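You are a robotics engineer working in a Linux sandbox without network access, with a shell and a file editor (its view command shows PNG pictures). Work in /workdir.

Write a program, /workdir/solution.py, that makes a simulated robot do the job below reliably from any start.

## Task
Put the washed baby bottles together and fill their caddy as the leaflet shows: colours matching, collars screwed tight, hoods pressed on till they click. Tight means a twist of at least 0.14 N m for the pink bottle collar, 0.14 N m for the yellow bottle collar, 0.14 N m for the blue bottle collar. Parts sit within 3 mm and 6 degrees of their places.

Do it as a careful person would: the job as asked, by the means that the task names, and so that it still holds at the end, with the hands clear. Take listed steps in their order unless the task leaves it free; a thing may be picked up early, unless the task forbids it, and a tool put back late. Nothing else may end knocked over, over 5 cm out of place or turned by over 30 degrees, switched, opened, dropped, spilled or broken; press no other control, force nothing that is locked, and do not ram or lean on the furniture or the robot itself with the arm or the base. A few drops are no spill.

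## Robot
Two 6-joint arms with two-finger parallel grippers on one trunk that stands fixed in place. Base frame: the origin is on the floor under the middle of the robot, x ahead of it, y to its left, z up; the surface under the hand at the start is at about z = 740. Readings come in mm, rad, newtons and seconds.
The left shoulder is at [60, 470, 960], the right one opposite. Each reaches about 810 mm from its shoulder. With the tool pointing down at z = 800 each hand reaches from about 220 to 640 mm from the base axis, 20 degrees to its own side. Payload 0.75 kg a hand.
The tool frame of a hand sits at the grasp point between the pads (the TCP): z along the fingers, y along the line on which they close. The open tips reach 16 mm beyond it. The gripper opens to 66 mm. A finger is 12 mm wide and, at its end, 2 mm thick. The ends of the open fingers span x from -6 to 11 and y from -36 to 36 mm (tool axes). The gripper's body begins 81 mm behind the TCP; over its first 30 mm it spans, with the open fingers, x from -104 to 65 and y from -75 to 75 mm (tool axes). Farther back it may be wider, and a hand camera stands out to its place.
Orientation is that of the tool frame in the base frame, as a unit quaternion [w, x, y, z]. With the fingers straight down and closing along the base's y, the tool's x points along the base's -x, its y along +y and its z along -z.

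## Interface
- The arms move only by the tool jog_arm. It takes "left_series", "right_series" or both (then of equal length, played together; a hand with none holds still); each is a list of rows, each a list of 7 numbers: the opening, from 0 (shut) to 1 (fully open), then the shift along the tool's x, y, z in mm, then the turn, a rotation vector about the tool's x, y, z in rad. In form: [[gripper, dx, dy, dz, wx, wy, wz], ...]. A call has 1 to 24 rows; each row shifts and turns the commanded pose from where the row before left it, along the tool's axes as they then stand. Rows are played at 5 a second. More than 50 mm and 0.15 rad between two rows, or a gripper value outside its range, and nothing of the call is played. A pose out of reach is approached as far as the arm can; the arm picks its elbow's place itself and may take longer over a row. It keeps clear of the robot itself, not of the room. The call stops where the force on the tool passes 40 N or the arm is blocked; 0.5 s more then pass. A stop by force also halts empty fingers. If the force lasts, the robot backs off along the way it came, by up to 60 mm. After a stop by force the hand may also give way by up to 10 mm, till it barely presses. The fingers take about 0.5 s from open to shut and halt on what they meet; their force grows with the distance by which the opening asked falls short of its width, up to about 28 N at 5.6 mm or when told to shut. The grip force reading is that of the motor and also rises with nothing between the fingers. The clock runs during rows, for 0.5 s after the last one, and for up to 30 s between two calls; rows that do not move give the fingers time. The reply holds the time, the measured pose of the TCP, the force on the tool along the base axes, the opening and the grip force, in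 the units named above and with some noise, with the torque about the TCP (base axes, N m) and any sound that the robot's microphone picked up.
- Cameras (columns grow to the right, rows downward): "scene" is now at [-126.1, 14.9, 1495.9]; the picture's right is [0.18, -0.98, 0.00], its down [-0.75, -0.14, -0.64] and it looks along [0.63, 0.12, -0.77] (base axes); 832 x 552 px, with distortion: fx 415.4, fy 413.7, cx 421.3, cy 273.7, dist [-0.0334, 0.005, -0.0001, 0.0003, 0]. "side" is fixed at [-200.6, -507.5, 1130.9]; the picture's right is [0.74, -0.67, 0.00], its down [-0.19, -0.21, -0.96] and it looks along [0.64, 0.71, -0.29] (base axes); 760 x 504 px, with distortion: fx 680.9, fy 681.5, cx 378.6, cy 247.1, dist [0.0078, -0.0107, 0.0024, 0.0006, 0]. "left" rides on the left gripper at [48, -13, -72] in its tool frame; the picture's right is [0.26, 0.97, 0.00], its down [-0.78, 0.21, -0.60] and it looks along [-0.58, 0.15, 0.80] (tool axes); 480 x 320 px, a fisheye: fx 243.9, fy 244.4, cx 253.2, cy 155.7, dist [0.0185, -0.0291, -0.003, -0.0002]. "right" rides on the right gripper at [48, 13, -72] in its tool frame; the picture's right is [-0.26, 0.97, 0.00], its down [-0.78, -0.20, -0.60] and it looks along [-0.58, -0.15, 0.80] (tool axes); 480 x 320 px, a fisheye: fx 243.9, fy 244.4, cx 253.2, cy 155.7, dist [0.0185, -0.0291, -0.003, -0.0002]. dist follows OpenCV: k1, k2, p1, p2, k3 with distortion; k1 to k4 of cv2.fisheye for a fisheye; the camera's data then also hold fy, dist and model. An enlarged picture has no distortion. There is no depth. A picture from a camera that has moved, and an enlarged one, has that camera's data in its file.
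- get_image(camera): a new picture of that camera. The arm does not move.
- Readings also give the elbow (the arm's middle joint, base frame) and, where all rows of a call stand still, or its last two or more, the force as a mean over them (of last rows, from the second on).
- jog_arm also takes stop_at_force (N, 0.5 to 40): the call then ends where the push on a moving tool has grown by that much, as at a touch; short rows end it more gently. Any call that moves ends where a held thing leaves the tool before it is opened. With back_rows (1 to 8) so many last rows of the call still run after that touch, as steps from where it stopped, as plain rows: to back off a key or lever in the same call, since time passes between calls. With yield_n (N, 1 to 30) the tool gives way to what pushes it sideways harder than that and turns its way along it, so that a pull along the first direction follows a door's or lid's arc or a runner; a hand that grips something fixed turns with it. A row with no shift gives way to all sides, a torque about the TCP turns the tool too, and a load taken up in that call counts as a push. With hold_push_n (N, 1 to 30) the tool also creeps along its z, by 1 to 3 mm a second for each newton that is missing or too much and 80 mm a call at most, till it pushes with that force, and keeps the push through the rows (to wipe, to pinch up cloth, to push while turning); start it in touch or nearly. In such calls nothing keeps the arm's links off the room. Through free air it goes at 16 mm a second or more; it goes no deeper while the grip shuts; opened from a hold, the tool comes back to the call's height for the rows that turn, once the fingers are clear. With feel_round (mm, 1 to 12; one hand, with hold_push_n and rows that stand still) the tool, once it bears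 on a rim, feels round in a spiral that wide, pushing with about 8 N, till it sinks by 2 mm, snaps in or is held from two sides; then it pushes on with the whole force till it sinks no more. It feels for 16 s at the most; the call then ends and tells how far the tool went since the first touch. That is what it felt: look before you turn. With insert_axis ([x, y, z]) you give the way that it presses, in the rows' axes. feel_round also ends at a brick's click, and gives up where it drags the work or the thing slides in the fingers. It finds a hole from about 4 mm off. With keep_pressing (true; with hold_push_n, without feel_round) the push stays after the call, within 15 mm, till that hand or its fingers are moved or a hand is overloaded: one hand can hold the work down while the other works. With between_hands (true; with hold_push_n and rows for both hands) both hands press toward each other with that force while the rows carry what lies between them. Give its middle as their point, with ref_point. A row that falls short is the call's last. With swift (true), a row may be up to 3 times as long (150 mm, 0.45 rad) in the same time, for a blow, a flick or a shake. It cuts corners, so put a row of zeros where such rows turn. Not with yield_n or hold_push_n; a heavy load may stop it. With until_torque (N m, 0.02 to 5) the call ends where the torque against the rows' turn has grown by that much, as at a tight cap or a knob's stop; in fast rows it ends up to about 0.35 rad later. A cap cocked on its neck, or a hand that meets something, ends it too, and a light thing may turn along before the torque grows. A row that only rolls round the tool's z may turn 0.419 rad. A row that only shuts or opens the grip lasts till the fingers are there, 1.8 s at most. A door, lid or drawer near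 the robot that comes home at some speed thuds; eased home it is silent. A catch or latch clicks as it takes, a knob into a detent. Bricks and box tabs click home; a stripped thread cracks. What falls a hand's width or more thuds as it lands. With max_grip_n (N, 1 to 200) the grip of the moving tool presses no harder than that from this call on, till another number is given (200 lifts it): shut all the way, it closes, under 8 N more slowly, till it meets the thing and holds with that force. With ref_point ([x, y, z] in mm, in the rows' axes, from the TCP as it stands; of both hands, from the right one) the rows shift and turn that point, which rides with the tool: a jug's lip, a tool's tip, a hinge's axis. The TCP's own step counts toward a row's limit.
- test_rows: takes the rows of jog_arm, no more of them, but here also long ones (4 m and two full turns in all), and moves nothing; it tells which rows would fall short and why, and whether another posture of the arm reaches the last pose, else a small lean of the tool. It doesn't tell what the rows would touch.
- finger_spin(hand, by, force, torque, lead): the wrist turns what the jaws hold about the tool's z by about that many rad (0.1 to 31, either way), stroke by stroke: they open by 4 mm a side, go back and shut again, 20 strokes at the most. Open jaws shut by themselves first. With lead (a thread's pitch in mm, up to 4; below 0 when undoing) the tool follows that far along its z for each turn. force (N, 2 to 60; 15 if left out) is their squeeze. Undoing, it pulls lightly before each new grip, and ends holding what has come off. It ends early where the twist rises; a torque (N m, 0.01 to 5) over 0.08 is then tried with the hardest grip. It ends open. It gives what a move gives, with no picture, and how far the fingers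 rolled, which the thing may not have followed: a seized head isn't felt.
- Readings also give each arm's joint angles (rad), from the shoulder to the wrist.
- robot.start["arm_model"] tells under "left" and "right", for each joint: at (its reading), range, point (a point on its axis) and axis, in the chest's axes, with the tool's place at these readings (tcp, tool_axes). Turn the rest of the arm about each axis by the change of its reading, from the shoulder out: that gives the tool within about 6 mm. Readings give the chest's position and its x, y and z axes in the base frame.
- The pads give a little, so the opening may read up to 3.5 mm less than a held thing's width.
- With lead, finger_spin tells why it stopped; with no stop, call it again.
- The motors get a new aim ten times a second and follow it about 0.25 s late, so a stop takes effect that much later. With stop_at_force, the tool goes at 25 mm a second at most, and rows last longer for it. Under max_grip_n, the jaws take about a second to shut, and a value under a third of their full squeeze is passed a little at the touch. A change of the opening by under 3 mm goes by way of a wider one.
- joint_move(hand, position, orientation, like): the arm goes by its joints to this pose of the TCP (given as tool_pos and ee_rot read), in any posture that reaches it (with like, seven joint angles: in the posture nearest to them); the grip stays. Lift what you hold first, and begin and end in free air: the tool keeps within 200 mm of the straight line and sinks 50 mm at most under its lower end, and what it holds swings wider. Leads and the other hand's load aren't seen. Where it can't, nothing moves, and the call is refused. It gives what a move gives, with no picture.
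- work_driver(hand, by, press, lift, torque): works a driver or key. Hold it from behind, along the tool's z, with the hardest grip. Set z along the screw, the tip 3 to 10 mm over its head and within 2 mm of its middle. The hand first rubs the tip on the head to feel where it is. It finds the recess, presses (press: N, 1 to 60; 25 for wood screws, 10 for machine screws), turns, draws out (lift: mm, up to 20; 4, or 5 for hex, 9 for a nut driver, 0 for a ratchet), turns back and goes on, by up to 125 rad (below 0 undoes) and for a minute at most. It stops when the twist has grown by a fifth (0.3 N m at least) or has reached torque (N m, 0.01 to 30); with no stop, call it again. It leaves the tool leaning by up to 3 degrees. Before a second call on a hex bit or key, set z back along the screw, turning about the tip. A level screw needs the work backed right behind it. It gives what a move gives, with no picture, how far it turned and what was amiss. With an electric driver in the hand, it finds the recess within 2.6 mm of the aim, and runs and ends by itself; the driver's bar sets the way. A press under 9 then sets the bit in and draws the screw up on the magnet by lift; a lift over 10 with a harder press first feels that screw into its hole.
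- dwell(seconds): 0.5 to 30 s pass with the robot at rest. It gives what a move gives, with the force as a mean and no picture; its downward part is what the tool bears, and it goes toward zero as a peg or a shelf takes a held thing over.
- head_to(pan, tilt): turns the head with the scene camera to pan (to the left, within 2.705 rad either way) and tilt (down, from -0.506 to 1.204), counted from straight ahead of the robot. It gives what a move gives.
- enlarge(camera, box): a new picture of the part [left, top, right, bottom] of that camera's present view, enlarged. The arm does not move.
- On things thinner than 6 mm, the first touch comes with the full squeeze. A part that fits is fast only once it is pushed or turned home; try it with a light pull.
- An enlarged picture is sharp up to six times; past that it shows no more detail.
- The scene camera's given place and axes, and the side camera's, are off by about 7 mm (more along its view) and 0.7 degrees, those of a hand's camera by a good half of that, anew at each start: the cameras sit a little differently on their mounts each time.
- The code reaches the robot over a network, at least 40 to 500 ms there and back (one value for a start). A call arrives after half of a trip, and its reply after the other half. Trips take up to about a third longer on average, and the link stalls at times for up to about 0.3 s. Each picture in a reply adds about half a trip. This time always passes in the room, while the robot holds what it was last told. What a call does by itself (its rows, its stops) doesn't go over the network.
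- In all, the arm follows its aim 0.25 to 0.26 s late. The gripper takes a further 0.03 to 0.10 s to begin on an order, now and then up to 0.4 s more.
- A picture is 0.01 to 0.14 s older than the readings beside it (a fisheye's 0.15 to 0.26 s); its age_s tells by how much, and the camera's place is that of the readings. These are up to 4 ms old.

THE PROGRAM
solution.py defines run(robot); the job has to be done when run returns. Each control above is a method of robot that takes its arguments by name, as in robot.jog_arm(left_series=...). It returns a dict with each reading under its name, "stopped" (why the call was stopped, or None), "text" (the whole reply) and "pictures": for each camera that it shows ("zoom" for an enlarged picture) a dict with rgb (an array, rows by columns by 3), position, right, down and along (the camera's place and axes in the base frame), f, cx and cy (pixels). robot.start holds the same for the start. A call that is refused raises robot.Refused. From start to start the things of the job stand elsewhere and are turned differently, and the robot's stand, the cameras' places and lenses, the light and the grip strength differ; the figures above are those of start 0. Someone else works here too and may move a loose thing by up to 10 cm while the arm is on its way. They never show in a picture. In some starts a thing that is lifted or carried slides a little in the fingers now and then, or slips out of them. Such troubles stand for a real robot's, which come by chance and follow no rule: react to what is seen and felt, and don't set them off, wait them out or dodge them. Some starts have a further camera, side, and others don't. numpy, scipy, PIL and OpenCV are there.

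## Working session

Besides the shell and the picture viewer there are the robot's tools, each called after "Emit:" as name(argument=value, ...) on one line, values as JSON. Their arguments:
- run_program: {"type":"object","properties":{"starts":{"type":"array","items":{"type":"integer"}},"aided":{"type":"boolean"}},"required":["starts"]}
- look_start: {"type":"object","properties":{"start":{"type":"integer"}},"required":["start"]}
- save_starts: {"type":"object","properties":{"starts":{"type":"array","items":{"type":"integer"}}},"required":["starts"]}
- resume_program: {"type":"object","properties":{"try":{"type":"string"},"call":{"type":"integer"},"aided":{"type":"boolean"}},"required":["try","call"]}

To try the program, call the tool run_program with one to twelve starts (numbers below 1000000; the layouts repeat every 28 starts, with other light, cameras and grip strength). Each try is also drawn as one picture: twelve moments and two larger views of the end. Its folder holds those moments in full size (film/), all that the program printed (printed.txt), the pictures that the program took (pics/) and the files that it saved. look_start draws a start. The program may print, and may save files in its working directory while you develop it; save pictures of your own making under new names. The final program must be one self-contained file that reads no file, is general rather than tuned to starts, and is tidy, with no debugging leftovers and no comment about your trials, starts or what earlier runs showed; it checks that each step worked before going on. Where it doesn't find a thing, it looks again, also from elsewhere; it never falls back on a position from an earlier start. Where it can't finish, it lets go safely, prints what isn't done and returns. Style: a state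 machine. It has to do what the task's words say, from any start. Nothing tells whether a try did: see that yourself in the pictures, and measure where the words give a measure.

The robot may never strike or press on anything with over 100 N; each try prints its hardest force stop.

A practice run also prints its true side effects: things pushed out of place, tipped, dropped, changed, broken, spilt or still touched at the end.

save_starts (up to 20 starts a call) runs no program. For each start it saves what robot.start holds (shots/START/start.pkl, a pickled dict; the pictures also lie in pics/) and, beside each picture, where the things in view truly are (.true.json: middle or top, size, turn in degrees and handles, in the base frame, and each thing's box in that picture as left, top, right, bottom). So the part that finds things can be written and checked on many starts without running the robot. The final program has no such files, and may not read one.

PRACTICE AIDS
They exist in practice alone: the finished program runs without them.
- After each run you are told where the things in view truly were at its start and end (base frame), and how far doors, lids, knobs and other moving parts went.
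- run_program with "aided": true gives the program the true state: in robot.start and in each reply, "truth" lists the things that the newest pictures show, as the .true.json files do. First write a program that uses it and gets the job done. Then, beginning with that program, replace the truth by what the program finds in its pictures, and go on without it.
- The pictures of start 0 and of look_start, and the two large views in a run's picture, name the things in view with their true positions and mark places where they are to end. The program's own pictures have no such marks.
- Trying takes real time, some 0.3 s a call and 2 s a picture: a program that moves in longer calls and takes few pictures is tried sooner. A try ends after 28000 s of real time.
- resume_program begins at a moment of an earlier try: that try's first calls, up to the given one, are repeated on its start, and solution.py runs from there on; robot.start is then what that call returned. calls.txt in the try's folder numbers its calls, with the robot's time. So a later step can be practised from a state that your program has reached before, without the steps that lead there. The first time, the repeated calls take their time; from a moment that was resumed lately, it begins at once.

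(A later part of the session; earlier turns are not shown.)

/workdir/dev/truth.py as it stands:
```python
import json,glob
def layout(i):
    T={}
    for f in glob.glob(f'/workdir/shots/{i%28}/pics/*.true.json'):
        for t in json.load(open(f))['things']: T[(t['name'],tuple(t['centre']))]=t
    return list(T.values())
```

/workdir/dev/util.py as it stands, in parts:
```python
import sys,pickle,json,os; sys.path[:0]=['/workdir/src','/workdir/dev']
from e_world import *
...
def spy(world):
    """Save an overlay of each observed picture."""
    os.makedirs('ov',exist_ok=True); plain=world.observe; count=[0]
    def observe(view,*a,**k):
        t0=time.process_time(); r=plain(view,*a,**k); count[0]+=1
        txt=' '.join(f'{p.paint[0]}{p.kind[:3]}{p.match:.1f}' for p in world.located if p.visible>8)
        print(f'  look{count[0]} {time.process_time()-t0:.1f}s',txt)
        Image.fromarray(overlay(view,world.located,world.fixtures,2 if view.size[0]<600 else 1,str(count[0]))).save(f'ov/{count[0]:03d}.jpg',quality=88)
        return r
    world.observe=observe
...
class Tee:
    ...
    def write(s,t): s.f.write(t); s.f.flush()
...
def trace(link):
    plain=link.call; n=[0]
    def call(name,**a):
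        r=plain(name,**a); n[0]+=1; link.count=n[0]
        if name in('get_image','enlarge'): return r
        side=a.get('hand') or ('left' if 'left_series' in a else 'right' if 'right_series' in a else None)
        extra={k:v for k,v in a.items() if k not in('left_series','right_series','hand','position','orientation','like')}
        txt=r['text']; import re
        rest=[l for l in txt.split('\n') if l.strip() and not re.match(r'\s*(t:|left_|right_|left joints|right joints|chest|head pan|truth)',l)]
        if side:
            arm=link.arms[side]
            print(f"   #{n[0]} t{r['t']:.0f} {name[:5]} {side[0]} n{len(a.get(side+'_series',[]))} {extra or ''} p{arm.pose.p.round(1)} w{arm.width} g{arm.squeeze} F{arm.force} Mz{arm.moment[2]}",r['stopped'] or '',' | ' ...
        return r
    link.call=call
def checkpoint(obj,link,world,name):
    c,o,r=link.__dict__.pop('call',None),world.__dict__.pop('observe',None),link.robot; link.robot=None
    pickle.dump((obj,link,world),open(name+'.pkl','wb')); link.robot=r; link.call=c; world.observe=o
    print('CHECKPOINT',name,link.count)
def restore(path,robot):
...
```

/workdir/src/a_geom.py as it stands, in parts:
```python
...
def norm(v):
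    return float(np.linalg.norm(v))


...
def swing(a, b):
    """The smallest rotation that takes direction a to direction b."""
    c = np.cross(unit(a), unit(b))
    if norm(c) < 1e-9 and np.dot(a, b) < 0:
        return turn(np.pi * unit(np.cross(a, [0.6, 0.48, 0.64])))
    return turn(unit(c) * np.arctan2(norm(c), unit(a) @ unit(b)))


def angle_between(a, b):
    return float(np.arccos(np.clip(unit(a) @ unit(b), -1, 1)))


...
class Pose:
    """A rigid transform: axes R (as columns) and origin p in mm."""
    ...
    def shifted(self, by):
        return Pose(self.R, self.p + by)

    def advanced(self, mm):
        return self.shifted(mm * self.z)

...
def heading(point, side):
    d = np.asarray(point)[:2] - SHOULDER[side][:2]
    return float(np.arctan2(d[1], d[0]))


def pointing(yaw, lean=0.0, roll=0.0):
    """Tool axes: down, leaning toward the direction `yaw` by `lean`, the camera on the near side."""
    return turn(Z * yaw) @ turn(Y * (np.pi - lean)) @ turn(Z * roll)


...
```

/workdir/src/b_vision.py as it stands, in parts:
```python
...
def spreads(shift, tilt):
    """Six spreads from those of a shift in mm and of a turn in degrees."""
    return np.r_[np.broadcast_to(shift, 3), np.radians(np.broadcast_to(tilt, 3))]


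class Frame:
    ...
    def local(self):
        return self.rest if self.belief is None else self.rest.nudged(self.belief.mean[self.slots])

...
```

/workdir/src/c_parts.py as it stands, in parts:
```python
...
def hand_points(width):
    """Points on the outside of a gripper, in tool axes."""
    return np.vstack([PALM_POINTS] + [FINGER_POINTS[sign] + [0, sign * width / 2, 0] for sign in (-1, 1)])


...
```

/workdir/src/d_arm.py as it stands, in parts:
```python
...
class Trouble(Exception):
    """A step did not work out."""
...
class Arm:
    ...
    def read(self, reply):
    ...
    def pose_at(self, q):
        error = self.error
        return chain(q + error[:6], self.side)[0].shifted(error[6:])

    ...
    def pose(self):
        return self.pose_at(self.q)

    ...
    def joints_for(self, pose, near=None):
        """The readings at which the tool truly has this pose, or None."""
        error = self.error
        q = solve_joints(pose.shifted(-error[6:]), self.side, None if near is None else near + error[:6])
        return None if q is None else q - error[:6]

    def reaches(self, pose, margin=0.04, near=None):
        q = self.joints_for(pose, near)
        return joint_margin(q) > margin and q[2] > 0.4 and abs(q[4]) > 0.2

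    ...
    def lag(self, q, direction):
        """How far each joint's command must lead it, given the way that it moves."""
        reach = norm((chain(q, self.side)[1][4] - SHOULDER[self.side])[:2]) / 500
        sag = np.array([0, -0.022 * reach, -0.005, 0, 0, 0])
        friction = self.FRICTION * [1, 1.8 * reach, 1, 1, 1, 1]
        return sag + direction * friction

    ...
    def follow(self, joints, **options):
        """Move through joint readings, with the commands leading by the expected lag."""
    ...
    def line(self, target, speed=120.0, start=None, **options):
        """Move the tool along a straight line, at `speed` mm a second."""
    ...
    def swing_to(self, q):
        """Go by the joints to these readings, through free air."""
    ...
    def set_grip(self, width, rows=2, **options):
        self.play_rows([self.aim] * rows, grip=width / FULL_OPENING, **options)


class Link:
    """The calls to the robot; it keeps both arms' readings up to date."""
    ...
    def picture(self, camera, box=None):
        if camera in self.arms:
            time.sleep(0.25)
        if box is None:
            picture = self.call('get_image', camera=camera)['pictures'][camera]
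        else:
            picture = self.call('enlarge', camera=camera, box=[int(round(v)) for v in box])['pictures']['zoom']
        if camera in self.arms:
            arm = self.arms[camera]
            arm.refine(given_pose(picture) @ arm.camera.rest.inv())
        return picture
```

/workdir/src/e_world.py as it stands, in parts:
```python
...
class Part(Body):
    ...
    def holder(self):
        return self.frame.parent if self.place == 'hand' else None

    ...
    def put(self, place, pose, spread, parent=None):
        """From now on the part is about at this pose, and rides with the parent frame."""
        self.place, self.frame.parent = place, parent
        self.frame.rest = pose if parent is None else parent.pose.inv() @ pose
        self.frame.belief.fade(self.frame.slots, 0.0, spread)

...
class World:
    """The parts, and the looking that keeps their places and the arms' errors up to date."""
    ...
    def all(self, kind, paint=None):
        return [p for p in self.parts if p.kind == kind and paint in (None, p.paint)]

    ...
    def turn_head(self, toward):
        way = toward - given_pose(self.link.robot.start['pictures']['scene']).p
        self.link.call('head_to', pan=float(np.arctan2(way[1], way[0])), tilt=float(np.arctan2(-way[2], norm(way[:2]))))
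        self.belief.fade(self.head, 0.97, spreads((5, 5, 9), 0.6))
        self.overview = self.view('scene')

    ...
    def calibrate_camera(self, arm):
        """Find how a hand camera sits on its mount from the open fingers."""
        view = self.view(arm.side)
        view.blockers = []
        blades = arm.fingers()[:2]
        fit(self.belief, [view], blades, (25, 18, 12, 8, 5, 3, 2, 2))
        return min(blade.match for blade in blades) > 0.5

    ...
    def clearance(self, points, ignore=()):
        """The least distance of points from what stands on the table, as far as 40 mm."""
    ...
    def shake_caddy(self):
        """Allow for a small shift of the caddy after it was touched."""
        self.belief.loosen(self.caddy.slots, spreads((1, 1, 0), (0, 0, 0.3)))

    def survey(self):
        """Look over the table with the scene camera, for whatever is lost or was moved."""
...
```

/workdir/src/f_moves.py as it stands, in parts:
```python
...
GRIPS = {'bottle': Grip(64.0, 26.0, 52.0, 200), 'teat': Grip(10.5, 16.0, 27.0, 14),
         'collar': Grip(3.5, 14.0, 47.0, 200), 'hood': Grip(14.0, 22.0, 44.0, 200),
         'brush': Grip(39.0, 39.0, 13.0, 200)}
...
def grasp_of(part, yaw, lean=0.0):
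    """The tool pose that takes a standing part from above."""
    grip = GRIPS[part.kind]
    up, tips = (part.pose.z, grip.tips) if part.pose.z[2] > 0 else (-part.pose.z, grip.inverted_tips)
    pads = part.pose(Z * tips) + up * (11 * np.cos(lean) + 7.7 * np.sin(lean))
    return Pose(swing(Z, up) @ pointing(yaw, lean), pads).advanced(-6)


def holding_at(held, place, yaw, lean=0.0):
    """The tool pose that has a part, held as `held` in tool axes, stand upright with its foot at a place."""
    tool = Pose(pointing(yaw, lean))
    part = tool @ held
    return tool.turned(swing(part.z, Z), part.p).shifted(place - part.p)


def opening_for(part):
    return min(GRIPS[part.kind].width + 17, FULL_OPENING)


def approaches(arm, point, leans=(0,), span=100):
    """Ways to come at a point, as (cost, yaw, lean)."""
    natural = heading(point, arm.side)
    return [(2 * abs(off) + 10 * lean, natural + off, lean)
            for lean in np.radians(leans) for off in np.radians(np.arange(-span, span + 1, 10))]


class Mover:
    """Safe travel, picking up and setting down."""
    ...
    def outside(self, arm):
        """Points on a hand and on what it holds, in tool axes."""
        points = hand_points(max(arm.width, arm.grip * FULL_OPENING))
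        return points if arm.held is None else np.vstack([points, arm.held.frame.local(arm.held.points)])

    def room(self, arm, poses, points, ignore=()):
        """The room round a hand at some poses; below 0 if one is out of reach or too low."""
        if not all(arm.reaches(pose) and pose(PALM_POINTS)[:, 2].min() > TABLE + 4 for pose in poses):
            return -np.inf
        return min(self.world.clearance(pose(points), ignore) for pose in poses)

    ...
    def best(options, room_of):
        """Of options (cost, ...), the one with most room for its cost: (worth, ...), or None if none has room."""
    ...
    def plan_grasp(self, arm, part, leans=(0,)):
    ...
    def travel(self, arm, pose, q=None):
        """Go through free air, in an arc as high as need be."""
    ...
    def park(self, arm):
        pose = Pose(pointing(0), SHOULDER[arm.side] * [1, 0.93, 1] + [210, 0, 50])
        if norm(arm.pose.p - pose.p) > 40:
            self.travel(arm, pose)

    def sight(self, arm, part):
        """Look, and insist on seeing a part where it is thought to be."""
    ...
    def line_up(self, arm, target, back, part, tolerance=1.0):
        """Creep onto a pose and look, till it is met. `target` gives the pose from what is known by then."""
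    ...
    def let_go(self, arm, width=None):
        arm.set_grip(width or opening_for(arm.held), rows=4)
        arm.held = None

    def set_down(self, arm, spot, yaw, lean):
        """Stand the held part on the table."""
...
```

```bash
cd /workdir; cat > src/g_job.py <<'EOF'
from f_moves import *


# ------------------------------------------------------------------- the job

class State(Enum):
    PREPARE = auto()
    CHOOSE = auto()
    FIND = auto()
    PICK = auto()
    FERRY = auto()
    HAND_ACROSS = auto()
    TURN_OVER = auto()
    HAND_BACK = auto()
    PLACE = auto()
    SCREW = auto()
    PRESS = auto()
    RECOVER = auto()
    INSPECT = auto()
    END = auto()


LEAFLET = ('bottle', 'teat', 'collar', 'hood', 'brush')
# Heights of a part's foot over its base, for a first look and for lining up.
APPROACH = {'bottle': (72, 39), 'teat': (147, 110), 'collar': (160, 113), 'hood': (162, 122), 'brush': (75, 38)}
# Hand poses (x, y, z, yaw, lean, roll) from which each arm first looks over the table.
FIRST_LOOKS = {'right': ((380, -120, 930, 40, 0, 0), (450, -100, 900, 40, 25, 0), (350, -40, 900, 50, 0, -70)),
               'left': ((420, 230, 930, 0, 0, 0), (480, 160, 900, -20, 10, 70), (380, 80, 900, -50, 20, 0))}
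WORK_MIDDLE = np.array([480, 130, TABLE])
MEETING_POINT = np.array([330.0, 30, 905])
SIDE_GRIPS = {'bottle': 45.0}
TIGHT, WRIST_FRICTION = 0.14, 0.07
WRIST_RANGE = 2.7
MOST_TRIES = 6


class Job:
    """The state machine. Each state is a method that gives the next one; trouble leads to RECOVER."""

    def __init__(self, robot):
        self.link = Link(robot)
        self.world = World(self.link)
        self.mover = Mover(self.world)
        self.left, self.right = self.link.arms['left'], self.link.arms['right']
        self.steps = [(kind, colour) for kind in LEAFLET for colour in (('green',) if kind == 'brush' else COLOURS)]
        self.placed, self.done, self.failures = {}, set(), dict.fromkeys(self.steps, 0)
        self.step = self.part = None
        self.state = State.PREPARE

    def run(self):
        while self.state is not State.END:
            try:
                note('==', self.state.name, self.step)
                self.state = getattr(self, self.state.name.lower())()
            except Trouble as trouble:
                print(f'{self.state.name}: {trouble}')
                self.state = State.RECOVER

    @property
    def base(self):
        """What the present step's part goes into or onto."""
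        kind, colour = self.step
        return self.world.part({'bottle': 'cup', 'brush': 'tube'}.get(kind, 'bottle'), colour)

    # -- states

    def prepare(self):
        self.mover.park(self.right)
        self.mover.park(self.left)
        self.world.turn_head(WORK_MIDDLE)
        self.world.survey()
        for side, looks in FIRST_LOOKS.items():
            arm = self.link.arms[side]
            for look in looks:
                self.mover.travel(arm, Pose(pointing(*np.radians(look[3:])), look[:3]))
                if look is looks[0]:
                    self.world.calibrate_camera(arm)
                self.world.look(arm)
            if arm is self.right:
                self.mover.park(arm)
        return State.CHOOSE

    def choose(self):
        """Take the leaflet's next step, and go on from wherever its part is."""
        due = [step for step in self.steps if step not in self.done and self.failures[step] < MOST_TRIES]
        if not due:
            return State.INSPECT
        if self.step not in due:
            due = [step for step in due if step[0] == due[0][0]]
            self.step, self.part = min(((step, part) for step in due for part in self.parts_for(step)),
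                                       key=lambda pair: (pair[1].place == 'lost', pair[1].pose.p[0]))
        part = self.part
        if part.place == 'lost':
            return State.FIND
        if part.place == 'caddy':
            return State.SCREW if part.kind == 'collar' else State.PRESS
        if part.place != 'hand':
            return State.PICK
        from_above = part.holder.pose.z[2] < -0.4
        if not from_above:
            return State.HAND_BACK if part.upright else State.TURN_OVER
        if not part.upright:
            return State.HAND_ACROSS
        in_line = part.kind == 'brush' or angle_between(part.frame.local.z, -Z) < 0.15
        return State.PLACE if part.holder is self.left and in_line else State.FERRY

    def parts_for(self, step):
        kind, colour = step
        if step in self.placed:
            return [self.placed[step]]
        return [p for p in self.world.all(kind, None if kind == 'teat' else colour) if p not in self.placed.values()]

    def find(self):
        self.mover.park(self.right)
        self.mover.park(self.left)
        self.world.survey()
        if self.part.place == 'lost':
            raise Trouble(f'the {self.part} is not to be seen')
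        return State.CHOOSE

    def pick(self):
        """Pick the part with the left hand from straight above if that can be done, else as best it goes."""
        part, mover = self.part, self.mover
        if part.kind == 'brush':
            plans = [(mover.plan_grasp(self.left, part, (45, 50, 55)), self.left)]
        else:
            plans = [(mover.plan_grasp(self.left, part), self.left)]
            if plans[0][0] is None:
                plans = [(mover.plan_grasp(arm, part, range(0, 66, 5)), arm) for arm in (self.left, self.right)]
        plans = [(*plan, arm) for plan, arm in plans if plan]
        if not plans:
            raise Trouble(f'no hand can get at the {part}')
        worth, yaw, lean, arm = max(plans, key=lambda plan: plan[0])
        note('plan', arm.side, round(worth, 1), np.degrees([yaw, lean]).round())
        mover.park(self.right if arm is self.left else self.left)
        mover.pick(arm, part, yaw, lean)
        return State.CHOOSE

    def ferry(self):
        """Stand the part on a free spot where the left hand can take it from straight above."""
        part, mover, arm = self.part, self.mover, self.part.holder
        held, points = part.frame.local, mover.outside(arm)
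        lean = angle_between(held.z, -Z)
        taker = hand_points(opening_for(part))
        spots = [np.array([x, y, TABLE]) for x in range(300, 421, 20) for y in range(-60, 261, 20)]

        def room_of(spot, yaw):
            take = Pose(pointing(heading(spot, 'left')), spot + Z * 20)
            if not self.left.reaches(take.shifted(0.03 * (spot - SHOULDER['left']) * [1, 1, 0])):
                return -np.inf
            poses = [holding_at(held, spot + Z * height, yaw, lean) for height in (0, 55)]
            return min(self.world.clearance(take(taker)) - 8,
                       mover.room(arm, [*poses, poses[0].advanced(-70)], points) - 8)

        options = [(cost + norm(spot - part.pose.p) / 100, spot, yaw) for spot in spots
                   for cost, yaw, _ in approaches(arm, spot, span=40)[::2]]
        plan = mover.best(options, room_of)
        if plan is None:
            raise Trouble(f'there is no free spot for the {part}')
        note('spot', plan)
        mover.set_down(arm, plan[1], plan[2], lean)
        return State.CHOOSE

    def hand_across(self):
        """The right hand takes from the side what the left one holds upside down."""
        part, mover = self.part, self.mover
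        height = SIDE_GRIPS[part.kind]
        tool = Pose(pointing(0))
        mover.travel(self.left, tool.shifted(MEETING_POINT - (tool @ part.frame.local)(Z * height)))
        mover.sight(self.left, part)
        mover.take(self.right, part, start=90, grasp=lambda: Pose(
            swing(Z, -part.pose.z) @ pointing(np.pi / 2, np.pi / 2, np.pi), part.pose(Z * height)))
        mover.let_go(self.left)
        self.left.line(self.left.pose.shifted(Z * 75))
        return State.CHOOSE

    def turn_over(self):
        arm = self.right
        arm.line(arm.pose.advanced(-60))
        q = arm.goal.copy()
        q[5] -= np.pi * np.sign(q[5])
        self.mover.travel(arm, arm.pose_at(q), q)
        arm.line(arm.pose.advanced(60))
        self.mover.sight(arm, self.part)
        return State.CHOOSE

    def hand_back(self):
        self.mover.take(self.left, self.part, lambda: grasp_of(self.part, 0.0), start=70)
        self.mover.let_go(self.right)
        self.right.line(self.right.pose.advanced(-90))
        self.mover.park(self.right)
        self.mover.sight(self.left, self.part)
        return State.CHOOSE

    def place(self):
        """Lower the held part into its cup, or onto its bottle."""
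        part, base, arm, mover = self.part, self.base, self.left, self.mover
        high, low = APPROACH[part.kind]
        seat = THREAD_START if part.kind == 'collar' else SEATS[part.kind]
        yaw, lean = heading(base.pose.p, 'left') + (1.6 if part.kind == 'collar' else 0), 0.0

        def over(height, way=None):
            return holding_at(part.frame.local, base.pose(Z * height), *(way or (yaw, lean)))

        def height_now():
            return base.pose.inv()(part.pose.p)[2]

        if part.kind == 'brush':
            lean, points = angle_between(part.frame.local.z, -Z), hand_points(opening_for(part))
            plan = mover.best(approaches(arm, base.pose.p, [np.degrees(lean)]), lambda *way: mover.room(
                arm, [over(0, way), over(low, way), over(high, way), over(0, way).advanced(-60)], points, [base]))
            if plan is None:
                raise Trouble('there is no room at the tube')
            note('plan', plan)
            yaw = plan[1]
        mover.travel(arm, over(high))
        mover.sight(arm, part)
        mover.line_up(arm, lambda: over(low), Z * 12, part)
        for height in sorted({max(low - 17, seat - 1), seat - 1}, reverse=True):
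            arm.line(over(height), 16)
            note('height', height, round(height_now(), 1))
            if height_now() > height + 8:
                arm.line(over(low + 12), 40)
                raise Trouble(f'the {part} does not go onto the {base}')
        self.world.shake_caddy()
        part.put('caddy', base.pose @ Pose(None, Z * seat), spreads((0.5, 0.5, 0.5), 0.5), base.frame)
        self.placed[self.step], arm.held = part, None
        if part.kind == 'collar':
            return State.SCREW
        if part.kind == 'hood':
            return State.PRESS
        return self.leave()

    def leave(self):
        """Let go of the part at its place, draw back and see that it sits there."""
        part, arm = self.part, self.left
        arm.set_grip(opening_for(part), rows=4)
        arm.line(arm.pose_at(arm.goal).advanced(-62), 70)
        self.mover.sight(arm, part)
        note('sits', part.frame.local.p.round(1), np.degrees(angle_between(part.frame.local.z, Z)).round(1))
        self.done.add(self.step)
        return State.CHOOSE

    def gripping_at(self, part, height, roll):
        """Joint readings for the left hand round a part on its bottle, with the wrist rolled as given."""
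        tool = Pose(pointing(heading(self.base.pose.p, 'left')), self.base.pose(Z * (height + GRIPS[part.kind].tips + 17)))
        return np.r_[self.left.joints_for(tool, self.left.q * [1, 1, 1, 1, 1, 0])[:5], roll]

    def screw(self):
        """Turn the collar stroke by stroke; at the end press harder, so that the bottle stays put in its cup."""
        part, arm = self.part, self.left
        free_turn = 2 * np.pi * (THREAD_START - SEATS['collar']) / THREAD_PITCH - 1.4
        turned = twist = 0.0
        push = 12
        while twist < 1.3 * TIGHT:
            if turned > free_turn + 12:
                raise Trouble(f'the {part} does not get tight')
            height = max(THREAD_START - turned * THREAD_PITCH / (2 * np.pi), SEATS['collar'])
            if arm.q[5] > WRIST_RANGE - 0.7:
                self.regrip(part, height)
            last = turned >= free_turn - 0.05
            roll = min(WRIST_RANGE - arm.q[5], 1.0 if last else free_turn - turned)
            shift = np.clip(0.6 * (self.base.pose.p - arm.pose.p), -1.5, 1.5) * [1, 1, 0]
            before = arm.q[5]
            arm.push(push if last else 5, 8 if last else int(roll / 0.25) + 2, roll, shift, until_torque=0.45)
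            turned += max(arm.q[5] - before, 0.2)
            twist = -arm.moment @ arm.reading.z - WRIST_FRICTION
            note('turned', round(turned, 2), 'twist', round(twist, 2), (arm.pose.p - self.base.pose.p).round(1))
            if last and twist > 0.5 * TIGHT:
                push = min(push + 2, 17)
        arm.swing_to(self.gripping_at(part, SEATS['collar'], arm.q[5]))
        self.world.shake_caddy()
        part.put('caddy', self.base.pose @ Pose(None, Z * SEATS['collar']), spreads((0.4, 0.4, 3), 2), self.base.frame)
        return self.leave()

    def regrip(self, part, height):
        arm = self.left
        arm.swing_to(self.gripping_at(part, height, arm.q[5]))
        arm.set_grip(60, rows=3)
        arm.follow([self.gripping_at(part, height + 8, roll) for roll in np.linspace(arm.q[5], -WRIST_RANGE, 40)])
        self.world.shake_caddy()
        part.put('caddy', self.base.pose @ Pose(None, Z * height), spreads((0.4, 0.4, 2), 2), self.base.frame)
        self.mover.sight(arm, part)
        note('collar at', height, part.frame.local.p.round(1), 'friction', (arm.moment @ arm.reading.z).round(2))
        arm.line(arm.pose_at(self.gripping_at(part, part.frame.local.p[2], -WRIST_RANGE)), 14)
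        arm.set_grip(0, rows=4)

    def press(self):
        """Press the hood on till it clicks."""
        part, arm = self.part, self.left
        for push in (8, 12, 16, 20, 25, 30):
            shift = np.clip(0.6 * (self.base.pose.p - arm.pose.p), -1.5, 1.5) * [1, 1, 0]
            reply = arm.push(push, 8, 0.0, shift)
            note('pressed', push, (arm.pose.p - self.base.pose.p).round(1))
            if 'click' in reply['text']:
                break
        arm.swing_to(self.gripping_at(part, SEATS['hood'], arm.q[5]))
        self.world.shake_caddy()
        part.put('caddy', self.base.pose @ Pose(None, Z * SEATS['hood']), spreads((0.4, 0.4, 3), 2), self.base.frame)
        return self.leave()

    def recover(self):
        self.failures[self.step] += 1
        if self.failures[self.step] > 2 or self.part.place in ('hand', 'caddy'):
            return State.END
        for arm in self.link.arms.values():
            if arm.pose.p[2] < 900:
                arm.line(arm.pose.advanced(-60))
        return State.CHOOSE

    def inspect(self):
        self.mover.park(self.left)
        return State.END


def run(robot):
    Job(robot).run()
EOF
cat > dev/harness.py <<'EOF'
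import sys; sys.path[:0]=['/workdir/dev']
from util import *
import g_job, traceback
from g_job import *
def save_job(job,name):
    link,world=job.link,job.world
    c,o,r=link.__dict__.pop('call',None),world.__dict__.pop('observe',None),link.robot; link.robot=None
    os.makedirs('ck',exist_ok=True); pickle.dump(job,open(f'ck/{link.count}.pkl','wb')); link.robot=r; link.call=c; world.observe=o
    print('CHECKPOINT',link.count,name)
def go(robot,resume=None,stop=None,patch=None):
    sys.stdout=Tee()
    if resume: job=pickle.load(open(resume,'rb')); job.link.robot=robot
    else: job=g_job.Job(robot)
    trace(job.link); spy(job.world)
    def note(*w):
        print('    ',*w)
        if w[0]=='==':
            if getattr(job.link,'count',0): save_job(job,w[1])
            if stop and stop(job): raise SystemExit
    for m in list(sys.modules.values()):
        if getattr(m,'__file__',None) and '/workdir/src' in m.__file__: m.note=note
    if patch: patch(job)
    try: job.run()
    except SystemExit: pass
    except Exception: print(traceback.format_exc())
EOF
python3 - <<'EOF'
p='/workdir/dev/util.py'; s=open(p).read()
s=s.replace("plain=link.call; n=[0]","plain=link.call; n=[getattr(link,'count',0)]")
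s=s.replace("count=[0]\n","count=[0]; link=world.link\n").replace("count[0]+=1","count[0]=link.count")
s=s.replace(":03d}.jpg',quality=88)\n        return r",":04d}.jpg',quality=80)\n        return r")
open(p,'w').write(s)
EOF
cat > solution.py <<'EOF'
import sys; sys.path[:0]=['/workdir/dev']
from harness import go
def run(robot): go(robot)
EOF
python3 -c "import solution"
```

```text
(no output)
```

Emit:
run_program(starts=[0])

```text
start 0: the program ran to its end; ended at 1188 s after 646 calls; force stops 0; side effects: none; picture: runs/015_start0/film.png
truly, at the start (base frame, mm): pink baby bottle middle [389.0, 485.0, 800.0], turned 87.0 degrees; bottle teat middle [336.0, 269.0, 760.0], turned 117.0 degrees; yellow baby bottle middle [474.0, 481.0, 800.0], turned 157.0 degrees; bottle teat middle [412.0, 178.0, 760.0], turned 99.0 degrees; blue baby bottle middle [304.0, 489.0, 800.0], turned -133.0 degrees; bottle teat middle [368.0, 57.0, 760.0], turned 98.0 degrees; teat brush middle [471.0, 419.0, 805.0], turned 87.0 degrees; pink bottle collar middle [586.0, -64.0, 751.0], turned 81.0 degrees; pink bottle hood middle [454.0, -150.0, 762.0], turned 73.0 degrees; yellow bottle collar middle [285.0, -25.0, 751.0], turned 72.0 degrees; yellow bottle hood middle [583.0, -138.0, 762.0], turned 94.0 degrees; blue bottle collar middle [448.0, -22.0, 751.0], turned 79.0 degrees; blue bottle hood middle [341.0, -157.0, 762.0], turned 74.0 degrees; bottle drying board middle [388.0, 465.0, 765.0], turned -93.0 degrees; baby bottle caddy middle [495.0, 175.0, 760.0], turned -90.0 degrees; juicer lid middle [350.0, -355.0, 782.0], turned 90.0 degrees
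truly, at the end (base frame, mm): pink baby bottle middle [495.0, 280.0, 801.0], turned 5.0 degrees; bottle teat middle [495.0, 280.0, 870.0], turned 65.0 degrees; yellow baby bottle middle [496.0, 195.0, 801.0], turned -145.0 degrees; bottle teat middle [497.0, 110.0, 870.0], turned -177.0 degrees; blue baby bottle middle [497.0, 110.0, 801.0], turned 92.0 degrees; bottle teat middle [496.0, 195.0, 870.0], turned -47.0 degrees; teat brush middle [499.0, 49.0, 806.0], turned 110.0 degrees; pink bottle collar middle [495.0, 280.0, 854.0], turned 150.0 degrees; pink bottle hood middle [495.0, 280.0, 880.0], turned 114.0 degrees; yellow bottle collar middle [496.0, 195.0, 854.0], turned 45.0 degrees; yellow bottle hood middle [496.0, 195.0, 880.0], turned 135.0 degrees; blue bottle collar middle [497.0, 110.0, 854.0], turned 15.0 degrees; blue bottle hood middle [497.0, 110.0, 880.0], turned 116.0 degrees; juicer lid middle [350.0, -355.0, 782.0], turned 90.0 degrees; bottle drying board middle [387.0, 465.0, 765.0], turned -93.0 degrees; juicer motor middle [470.0, -525.0, 802.0], turned -90.0 degrees
```

```bash
cd /workdir; grep -v -e '   #' -e look -e CHECKPOINT runs/015_start0/log.txt | sed 's/^ *//' | tr '\n' ';' | sed 's/;==/\n==/g' | cut -c1-700; grep -i -e click -e thud -e crack runs/015_start0/log.txt | cut -c1-300
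```

```text
== PREPARE None
== CHOOSE None
== PICK ('bottle', 'blue');plan left 12.0 [5. 0.];miss [-0.3 -0.4 -1.3] 0.1
== CHOOSE ('bottle', 'blue')
== HAND_ACROSS ('bottle', 'blue');miss [-1.   2.6  1.6] 0.8;miss [ 0.2 -0.  -0.6] 0.8
== CHOOSE ('bottle', 'blue')
== TURN_OVER ('bottle', 'blue')
== CHOOSE ('bottle', 'blue')
== HAND_BACK ('bottle', 'blue');miss [-0.2  0.7 -1.1] 0.5
== CHOOSE ('bottle', 'blue')
== PLACE ('bottle', 'blue');miss [-0.  -1.7 -0.5] 0.3;miss [1.5 0.3 4. ] 0.4;miss [ 0.8  1.3 -2.2] 0.3;miss [-0.5  1.2 -1.8] 0.0;height 22 23.1;height -1.0 1.2;sits [-0.  -0.2  0.2] 0.2
== CHOOSE ('bottle', 'blue')
== PICK ('bottle', 'pink');plan left 12.0 [3. 0.];miss [ 0.9  0.  -0.7] 0.1
== CHOOSE ('bottle', 'pink')
== HAND_ACROSS ('bottle', 'pink');miss [-0.4  1.7  1.8] 0.9;miss [ 0.5  2.1 -0.4] 0.3
== CHOOSE ('bottle', 'pink')
== TURN_OVER ('bottle', 'pink')
== CHOOSE ('bottle', 'pink')
== HAND_BACK ('bottle', 'pink');miss [ 0.7 -0.7  0.3] 0.3
== CHOOSE ('bottle', 'pink')
== PLACE ('bottle', 'pink');miss [ 0.4 -0.1 -2. ] 0.1;height 22 21.7;height -1.0 1.3;sits [0.  0.4 0.2] 0.3
== CHOOSE ('bottle', 'pink')
== PICK ('bottle', 'yellow');plan left 11.0 [32.  0.];miss [ 0.4  0.8 -1.8] 0.0
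== CHOOSE ('bottle', 'yellow')
== HAND_ACROSS ('bottle', 'yellow');miss [-0.5  0.9  0.6] 0.3
== CHOOSE ('bottle', 'yellow')
== TURN_OVER ('bottle', 'yellow')
== CHOOSE ('bottle', 'yellow')
== HAND_BACK ('bottle', 'yellow');miss [ 1.6 -0.8  1.2] 0.5;miss [ 0.3  1.4 -3.1] 0.2
== CHOOSE ('bottle', 'yellow')
== PLACE ('bottle', 'yellow');miss [ 0.2 -0.5 -0.8] 0.0;height 22 20.7;height -1.0 1.2;sits [0.1 0.2 0.1] 0.2
== CHOOSE ('bottle', 'yellow')
== PICK ('teat', 'pink');plan left 12.0 [-35.   0.];miss [ 0.4  0.1 -0.8] 0.0
== CHOOSE ('teat', 'pink')
== PLACE ('teat', 'pink');miss [ 0.9 -0.4 -0.3] 0.1;height 101.0 101.8;sits [  0.1  -0.2 102.1] 0.0
== CHOOSE ('teat', 'pink')
== PICK ('teat', 'yellow');plan left 12.0 [-53.   0.];miss [ 1.4 -0.9 -0.4] 0.2;miss [ 1.8 -1.8  1.3] 0.2;miss [ 1.2 -0.3  0.9] 0.4
== CHOOSE ('teat', 'yellow')
== PLACE ('teat', 'yellow');miss [ 1.4 -1.2 -0.6] 0.1;miss [-1.  -0.1 -0.2] 0.2;miss [ 1.8 -0.   0.8] 0.3;miss [0.4 0.4 0.7] 0.1;height 101.0 102.1;sits [ -0.   -0.5 102.1] 0.0
== CHOOSE ('teat', 'yellow')
== PICK ('teat', 'blue');plan left -1.3 [51.  0.];miss [ 1.2 -1.  -1.3] 0.3;miss [ 0.9 -1.   1.1] 0.3
== CHOOSE ('teat', 'blue')
== PLACE ('teat', 'blue');miss [ 0.8 -0.  -1.7] 0.2;height 101.0 102.0;sits [ -0.3  -0.2 102. ] 0.0
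== CHOOSE ('teat', 'blue')
== PICK ('collar', 'yellow');plan left 12.0 [-65.   0.];miss [ 1.2 -0.8  0. ] 0.1
== CHOOSE ('collar', 'yellow')
== PLACE ('collar', 'yellow');miss [ 1.2 -0.2 -0.3] 0.3;miss [ 0.3 -0.9  0.6] 0.2;miss [ 0.9 -0.3  1.1] 0.1;height 99.8 100.4
== SCREW ('collar', 'yellow');turned 4.39 twist -0.01 [  0.1  -1.1 116.5];collar at 98.70516996406859 [-0.3  0.  99.7] friction -0.0;turned 9.78 twist -0.04 [  1.   -1.6 118.1];collar at 96.12828641497642 [-0.3 -0.1 96.8] friction 0.06;turned 11.37 twist -0.02 [  1.3  -0.8 117.4];turned 12.36 twist 0.01 [  2.3  -1.  116.3];turned 13.35 twist 0.04 [  1.1  -1.3 115.8];turned 14.35 twist 0.15 [  1.5  -1.  115.4];turned 15.19 twist 0.18 [  1.8  -0.1 114.5];sits [-0.2  0.  95.5] 0.9
== CHOOSE ('collar', 'yellow')
== PICK ('collar', 'blue');plan right 11.1 [49.  5.];miss [ 0.7 -0.6 -0.2] 0.3
== CHOOSE ('collar', 'blue')
== FERRY ('collar', 'blue');spot (np.float64(11.074901709026808), array([380.,   0., 740.]), np.float64(0.9730379352018146))
== CHOOSE ('collar', 'blue')
== PICK ('collar', 'blue');plan left 12.0 [-56.   0.];miss [ 1.2 -0.2 -2.2] 0.2
== CHOOSE ('collar', 'blue')
== PLACE ('collar', 'blue');miss [ 0.2 -0.4  0.8] 0.1;height 99.8 101.2
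== SCREW ('collar', 'blue');turned 4.39 twist -0.03 [  0.4  -0.9 120.5];collar at 98.70288717973534 [ 0.1  0.1 98.4] friction 0.02;turned 9.79 twist -0.06 [  0.5  -0.8 118.5];collar at 96.12641079118274 [-0.2  0.1 97. ] friction -0.01;turned 11.37 twist -0.02 [  1.   -0.9 116.7];turned 12.36 twist -0.03 [  1.7  -1.6 115.8];turned 13.36 twist 0.02 [  1.   -1.3 114.6];turned 14.35 twist 0.1 [  0.9  -1.1 114.1];turned 15.19 twist 0.08 [  1.9  -0.2 110.9];collar at 94.7 [-0.   0.2 94.9] friction 0.01;turned 16.15 twist 0.22 [  0.1  -5.3 120.1];sits [ 0.   0.2 95.9] 1.0
== CHOOSE ('collar', 'blue')
== PICK ('collar', 'pink');plan right -2.5 [58. 30.];miss [1.8 1.5 0.1] 0.4;miss [1.6 0.2 0.2] 0.4;miss [-1.1  0.1 -0.5] 0.4
== CHOOSE ('collar', 'pink')
== FERRY ('collar', 'pink');spot (np.float64(9.837846404246774), array([400.,  20., 740.]), np.float64(0.9641912182003697))
== CHOOSE ('collar', 'pink')
== PICK ('collar', 'pink');plan left 12.0 [-53.   0.];miss [ 1.1 -0.3 -0.3] 0.4
== CHOOSE ('collar', 'pink')
== PLACE ('collar', 'pink');miss [-0.8  0.5  0.3] 0.1;height 99.8 100.5
== SCREW ('collar', 'pink');turned 4.38 twist 0.06 [  0.2  -1.  117.8];collar at 98.70923502782463 [-0.   0.  98.4] friction 0.03;turned 9.76 twist -0.01 [ -0.4  -1.8 116.3];collar at 96.13759947065019 [-0.2 -0.1 96.2] friction -0.04;turned 11.36 twist -0.05 [  1.1   0.5 117. ];turned 12.37 twist 0.07 [  2.5  -1.7 115.9];turned 13.35 twist 0.19 [  1.4  -3.2 115.1];sits [-0.1 -0.1 95.7] 0.6
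== CHOOSE ('collar', 'pink')
== PICK ('hood', 'blue');plan right 12.0 [48.  0.];miss [ 0.2 -0.6 -0.8] 0.1
== CHOOSE ('hood', 'blue')
== FERRY ('hood', 'blue');spot (np.float64(10.618456626951211), array([300., -40., 740.]), np.float64(1.0617254383725134))
== CHOOSE ('hood', 'blue')
== PICK ('hood', 'blue');plan left 12.0 [-65.   0.];miss [ 1.1 -1.1 -0.9] 0.3;miss [ 0.7 -0.4  0.1] 0.2
== CHOOSE ('hood', 'blue')
== PLACE ('hood', 'blue');miss [-0.2 -1.1 -2.3] 0.1;miss [1.4 0.6 1.4] 0.1;miss [ 1.5 -0.1 -0.8] 0.2;miss [-0.6  2.1 -8.3] 0.5;height 108.7 109.6
== PRESS ('hood', 'blue');pressed 8 [  0.2   0.7 140.3];pressed 12 [  1.6  -0.3 140.2];pressed 16 [  2.   -0.7 140. ];pressed 20 [  1.9  -0.6 136.5];pressed 25 [  2.6  -1.4 125.8];pressed 30 [  2.7  -1.4 125.8];sits [ -0.   -0.  109.1] 0.3
== CHOOSE ('hood', 'blue')
== PICK ('hood', 'pink');plan right 12.0 [39.  0.];miss [1.  0.9 0.9] 0.2
== CHOOSE ('hood', 'pink')
== FERRY ('hood', 'pink');spot (np.float64(10.226463069496848), array([380.,   0., 740.]), np.float64(0.9730379352018146))
== CHOOSE ('hood', 'pink')
== PICK ('hood', 'pink');plan left 12.0 [-56.   0.];miss [ 2.  -1.1 -2.2] 0.3;miss [ 0.2  0.  -0.1] 0.0
== CHOOSE ('hood', 'pink')
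== PLACE ('hood', 'pink');miss [ 0.9 -0.5  0.6] 0.2;miss [-0.3  0.2 -1.1] 0.2;height 108.7 110.2
== PRESS ('hood', 'pink');pressed 8 [  1.   -0.3 139.9];pressed 12 [  1.9  -0.9 139.8];pressed 16 [  2.2  -0.9 139.4];pressed 20 [  2.1  -1.3 135.5];pressed 25 [  3.1  -1.  128.6];pressed 30 [  3.5   0.3 126.1];sits [  0.   -0.1 110.8] 0.3
== CHOOSE ('hood', 'pink')
== PICK ('hood', 'yellow');plan right 10.3 [32. 10.];miss [ 0.7 -0.4  0.8] 0.1
== CHOOSE ('hood', 'yellow')
== FERRY ('hood', 'yellow');spot (np.float64(9.463257874161144), array([400.,  20., 740.]), np.float64(0.9641912182003697))
== CHOOSE ('hood', 'yellow')
== PICK ('hood', 'yellow');plan left 12.0 [-53.   0.];miss [ 1.9 -0.4  0.1] 0.3;miss [ 0.6  1.1 -0.2] 0.3
== CHOOSE ('hood', 'yellow')
== PLACE ('hood', 'yellow');miss [ 0.3 -1.  -1.9] 0.1;height 108.7 110.9
== PRESS ('hood', 'yellow');pressed 8 [  2.1  -1.  139.9];pressed 12 [  1.8  -0.8 139.7];pressed 16 [  2.   -0.9 139.6];pressed 20 [  2.5  -0.8 139.4];pressed 25 [  3.7  -1.2 139. ];pressed 30 [  3.7  -1.4 133.4];sits [  0.1  -0.1 110.8] 0.3
== CHOOSE ('hood', 'yellow')
== PICK ('brush', 'green');plan left 3.8 [ 3. 45.];miss [-0.6  1.  -0.5] 0.1
== CHOOSE ('brush', 'green')
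== PLACE ('brush', 'green');plan (np.float64(1.439296573106283), np.float64(0.4637869337295172), np.float64(0.8117242474101655));miss [ 1.5  2.  -1.4] 0.1;miss [ 1.3  0.8 -0.1] 0.4;miss [ 1.3 -0.3  3.2] 0.3;miss [ 0.9  2.5 -2.7] 0.6;height 21 23.2;height -1.0 2.1;sits [ 0.1 -0.2 -0. ] 0.2
== CHOOSE ('brush', 'green')
== INSPECT ('brush', 'green');
```

View /workdir/runs/015_start0/film.png

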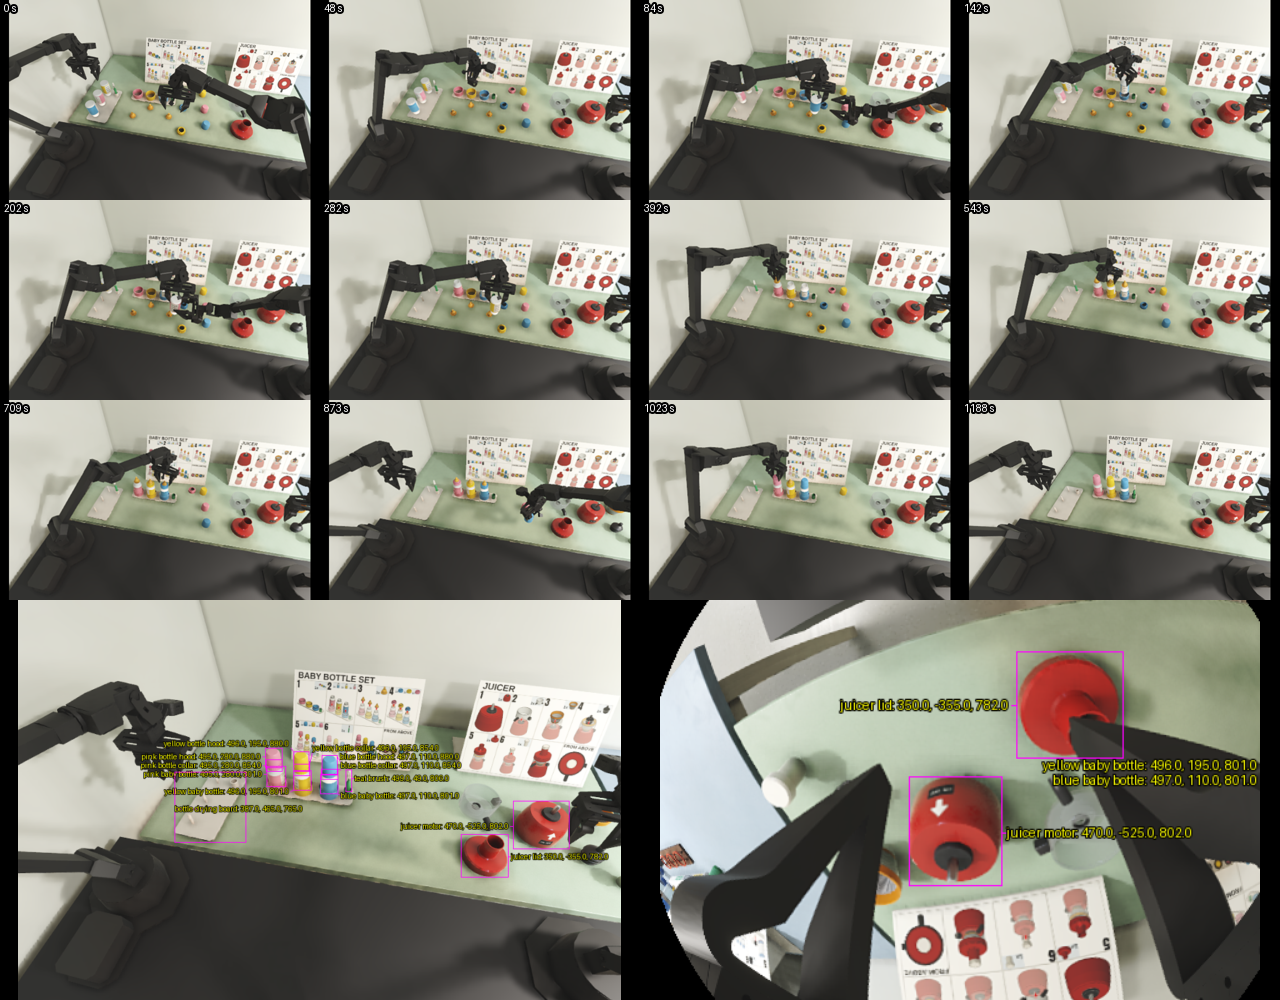

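```bash
cd /workdir; awk "/== PLACE \('hood', 'blue'\)/,/== PICK \('hood', 'pink'\)/" runs/015_start0/log.txt | grep -v look | tail -22 | cut -c1-200; grep -c . runs/015_start0/calls.txt; grep -i -c -e sound -e heard -e click runs/015_start0/calls.txt; head -3 runs/015_start0/calls.txt | cut -c1-300; ls -l --time-style=full-iso runs/015_start0/ck | sort -k7 | awk '{print $7,$9}' | cut -c1-8,19- | sed -n '2p;3p;10p;30p;60p;$p'; ls runs/015_start0/pics | wc -l; grep look runs/015_start0/log.txt | awk '{s+=$2} END {print s, NR}'
```

```text
     height 108.7 109.6
     == PRESS ('hood', 'blue')
CHECKPOINT 503 PRESS
   #504 t935 jog_a l n8 {'hold_push_n': 8} p[501.4 114.9 888.6] w43.0 g28.7 F[-0.1 -0.3 10.9] Mz0.05  
     pressed 8 [  0.2   0.7 140.3]
   #505 t937 jog_a l n8 {'hold_push_n': 12} p[502.8 113.9 888.6] w43.0 g28.1 F[-0.4 -0.1 13.2] Mz-0.01  
     pressed 12 [  1.6  -0.3 140.2]
   #506 t940 jog_a l n8 {'hold_push_n': 16} p[503.1 113.5 888.4] w43.0 g28.0 F[ 4.6 -4.8 20.2] Mz0.07  
     pressed 16 [  2.   -0.7 140. ]
   #507 t942 jog_a l n8 {'hold_push_n': 20} p[503.1 113.6 884.8] w43.4 g27.9 F[ 4.7 -5.1 20.3] Mz0.02  
     pressed 20 [  1.9  -0.6 136.5]
   #508 t944 jog_a l n8 {'hold_push_n': 25} p[503.8 112.8 874.2] w43.8 g27.7 F[ 2.5 -3.9 27.4] Mz0.01  
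     pressed 25 [  2.6  -1.4 125.8]
   #509 t946 jog_a l n8 {'hold_push_n': 30} p[503.8 112.8 874.1] w43.8 g27.3 F[ 4.7 -5.4 33.7] Mz0.02  
     pressed 30 [  2.7  -1.4 125.8]
   #510 t948 joint l n0  p[500.4 113.6 888.5] w43.8 g28.2 F[-12.3  11.4  -2.4] Mz-0.03  
   #511 t949 jog_a l n4  p[500.2 113.6 888.9] w60.5 g0.0 F[-7.7  5.6 -0.6] Mz0.0  
   #512 t951 jog_a l n5  p[502.  115.4 947.6] w60.5 g0.0 F[-12.7   9.1  -3.4] Mz-0.01  
     sits [ -0.   -0.  109.1] 0.3
     == CHOOSE ('hood', 'blue')
CHECKPOINT 513 CHOOSE
     == PICK ('hood', 'pink')
646
0
1 0.9 s joint_move
2 4.9 s jog_arm
3 5.8 s joint_move
18:50:33 24.pkl
18:50:51 34.pkl
18:53:46 120.pkl
19:01:18 357.pkl
19:11:21 644.pkl
404
123.9 195
```

```bash
cd /workdir
cat > solution.py <<'EOF'
import sys; sys.path[:0]=['/workdir/dev']
from harness import *
def run(robot):
    sys.stdout=Tee(); job=Job(robot); link,world,m,R=job.link,job.world,job.mover,job.right; trace(link); spy(world)
    m.park(R); world.turn_head(WORK_MIDDLE); world.survey()
    for look in FIRST_LOOKS['right']:
        m.travel(R,Pose(pointing(*np.radians(look[3:])),look[:3]))
        if look is FIRST_LOOKS['right'][0]: world.calibrate_camera(R)
        world.look(R)
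    h,c=world.part('hood','blue'),world.part('collar','blue')
    _,yaw,lean=m.plan_grasp(R,h); m.pick(R,h,yaw); yaw=heading(c.pose.p,'right')
    over=lambda z: holding_at(h.frame.local,c.pose(Z*z),yaw)
    m.travel(R,over(60)); m.sight(R,h); m.line_up(R,lambda: over(28),Z*12,h)
    save_job(job,'above')
    def truth():
        r=link.call('get_image',camera='right'); T=r['truth']; T=T['things'] if isinstance(T,dict) else T
        print('TRUTH',[t for t in T if 'blue bottle' in t['name']])
    plain=link.call
    def call(n,**a):
        r=plain(n,**a)
        if n=='jog_arm': print(repr(r['text'][:r['text'].find('truth')])[-900:],[k for k in r if not k.startswith(('left','right'))])
        return r
    link.call=call
    R.line(over(17),14); truth(); R.line(over(14),14); truth()
    R.push(10,8); truth(); R.swing_to(R.joints_for(over(15),R.q)); m.let_go(R)
    top=lambda z: Pose(pointing(yaw),c.pose(Z*(15+42+17+z)))
    R.line(top(10)); R.set_grip(12,4); R.line(top(-1),14); truth()
    for f in (10,15,20,25,30):
        R.push(f,8); truth()
    R.swing_to(R.joints_for(top(10),R.q)); R.line(top(40)); truth()
EOF
```

```text
(no output)
```

Emit:
run_program(starts=[2], aided=true)

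```text
start 2: the program ran to its end; ended at 97 s after 57 calls; force stops 0; side effects: none; picture: runs/016_start2/film.png
truly, at the start (base frame, mm): pink baby bottle middle [435.0, 478.0, 800.0], turned 73.0 degrees; bottle teat middle [285.0, 225.0, 760.0], turned 107.0 degrees; yellow baby bottle middle [516.0, 454.0, 800.0], turned 143.0 degrees; bottle teat middle [365.0, 195.0, 760.0], turned 61.0 degrees; blue baby bottle middle [354.0, 503.0, 800.0], turned -147.0 degrees; bottle teat middle [376.0, 125.0, 760.0], turned 117.0 degrees; teat brush middle [499.0, 394.0, 805.0], turned 73.0 degrees; pink bottle collar middle [535.0, -24.0, 751.0], turned 90.0 degrees; pink bottle hood middle [449.0, -155.0, 762.0], turned 83.0 degrees; yellow bottle collar middle [313.0, 24.0, 751.0], turned 110.0 degrees; yellow bottle hood middle [534.0, -121.0, 762.0], turned 92.0 degrees; blue bottle collar middle [463.0, -66.0, 751.0], turned 79.0 degrees; blue bottle hood middle [303.0, -145.0, 762.0], turned 70.0 degrees; bottle drying board middle [429.0, 459.0, 765.0], turned -107.0 degrees; baby bottle caddy middle [495.0, 175.0, 760.0], turned -90.0 degrees; juicer lid middle [350.0, -355.0, 782.0], turned 90.0 degrees
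truly, at the end (base frame, mm): pink baby bottle middle [435.0, 478.0, 800.0], turned 73.0 degrees; bottle teat middle [285.0, 225.0, 760.0], turned 107.0 degrees; yellow baby bottle middle [516.0, 454.0, 800.0], turned 143.0 degrees; bottle teat middle [365.0, 195.0, 760.0], turned 61.0 degrees; blue baby bottle middle [354.0, 503.0, 800.0], turned -147.0 degrees; bottle teat middle [376.0, 125.0, 760.0], turned 117.0 degrees; teat brush middle [499.0, 394.0, 805.0], turned 73.0 degrees; pink bottle collar middle [535.0, -24.0, 751.0], turned 90.0 degrees; pink bottle hood middle [449.0, -155.0, 762.0], turned 83.0 degrees; yellow bottle collar middle [313.0, 24.0, 751.0], turned 110.0 degrees; yellow bottle hood middle [534.0, -121.0, 762.0], turned 92.0 degrees; blue bottle collar middle [467.0, -63.0, 751.0], turned 79.0 degrees; blue bottle hood middle [467.0, -63.0, 777.0], turned 61.0 degrees; bottle drying board middle [429.0, 459.0, 765.0], turned -107.0 degrees; baby bottle caddy middle [495.0, 175.0, 760.0], turned -90.0 degrees; juicer bowl middle [509.0, -373.0, 772.0], turned -70.0 degrees
```

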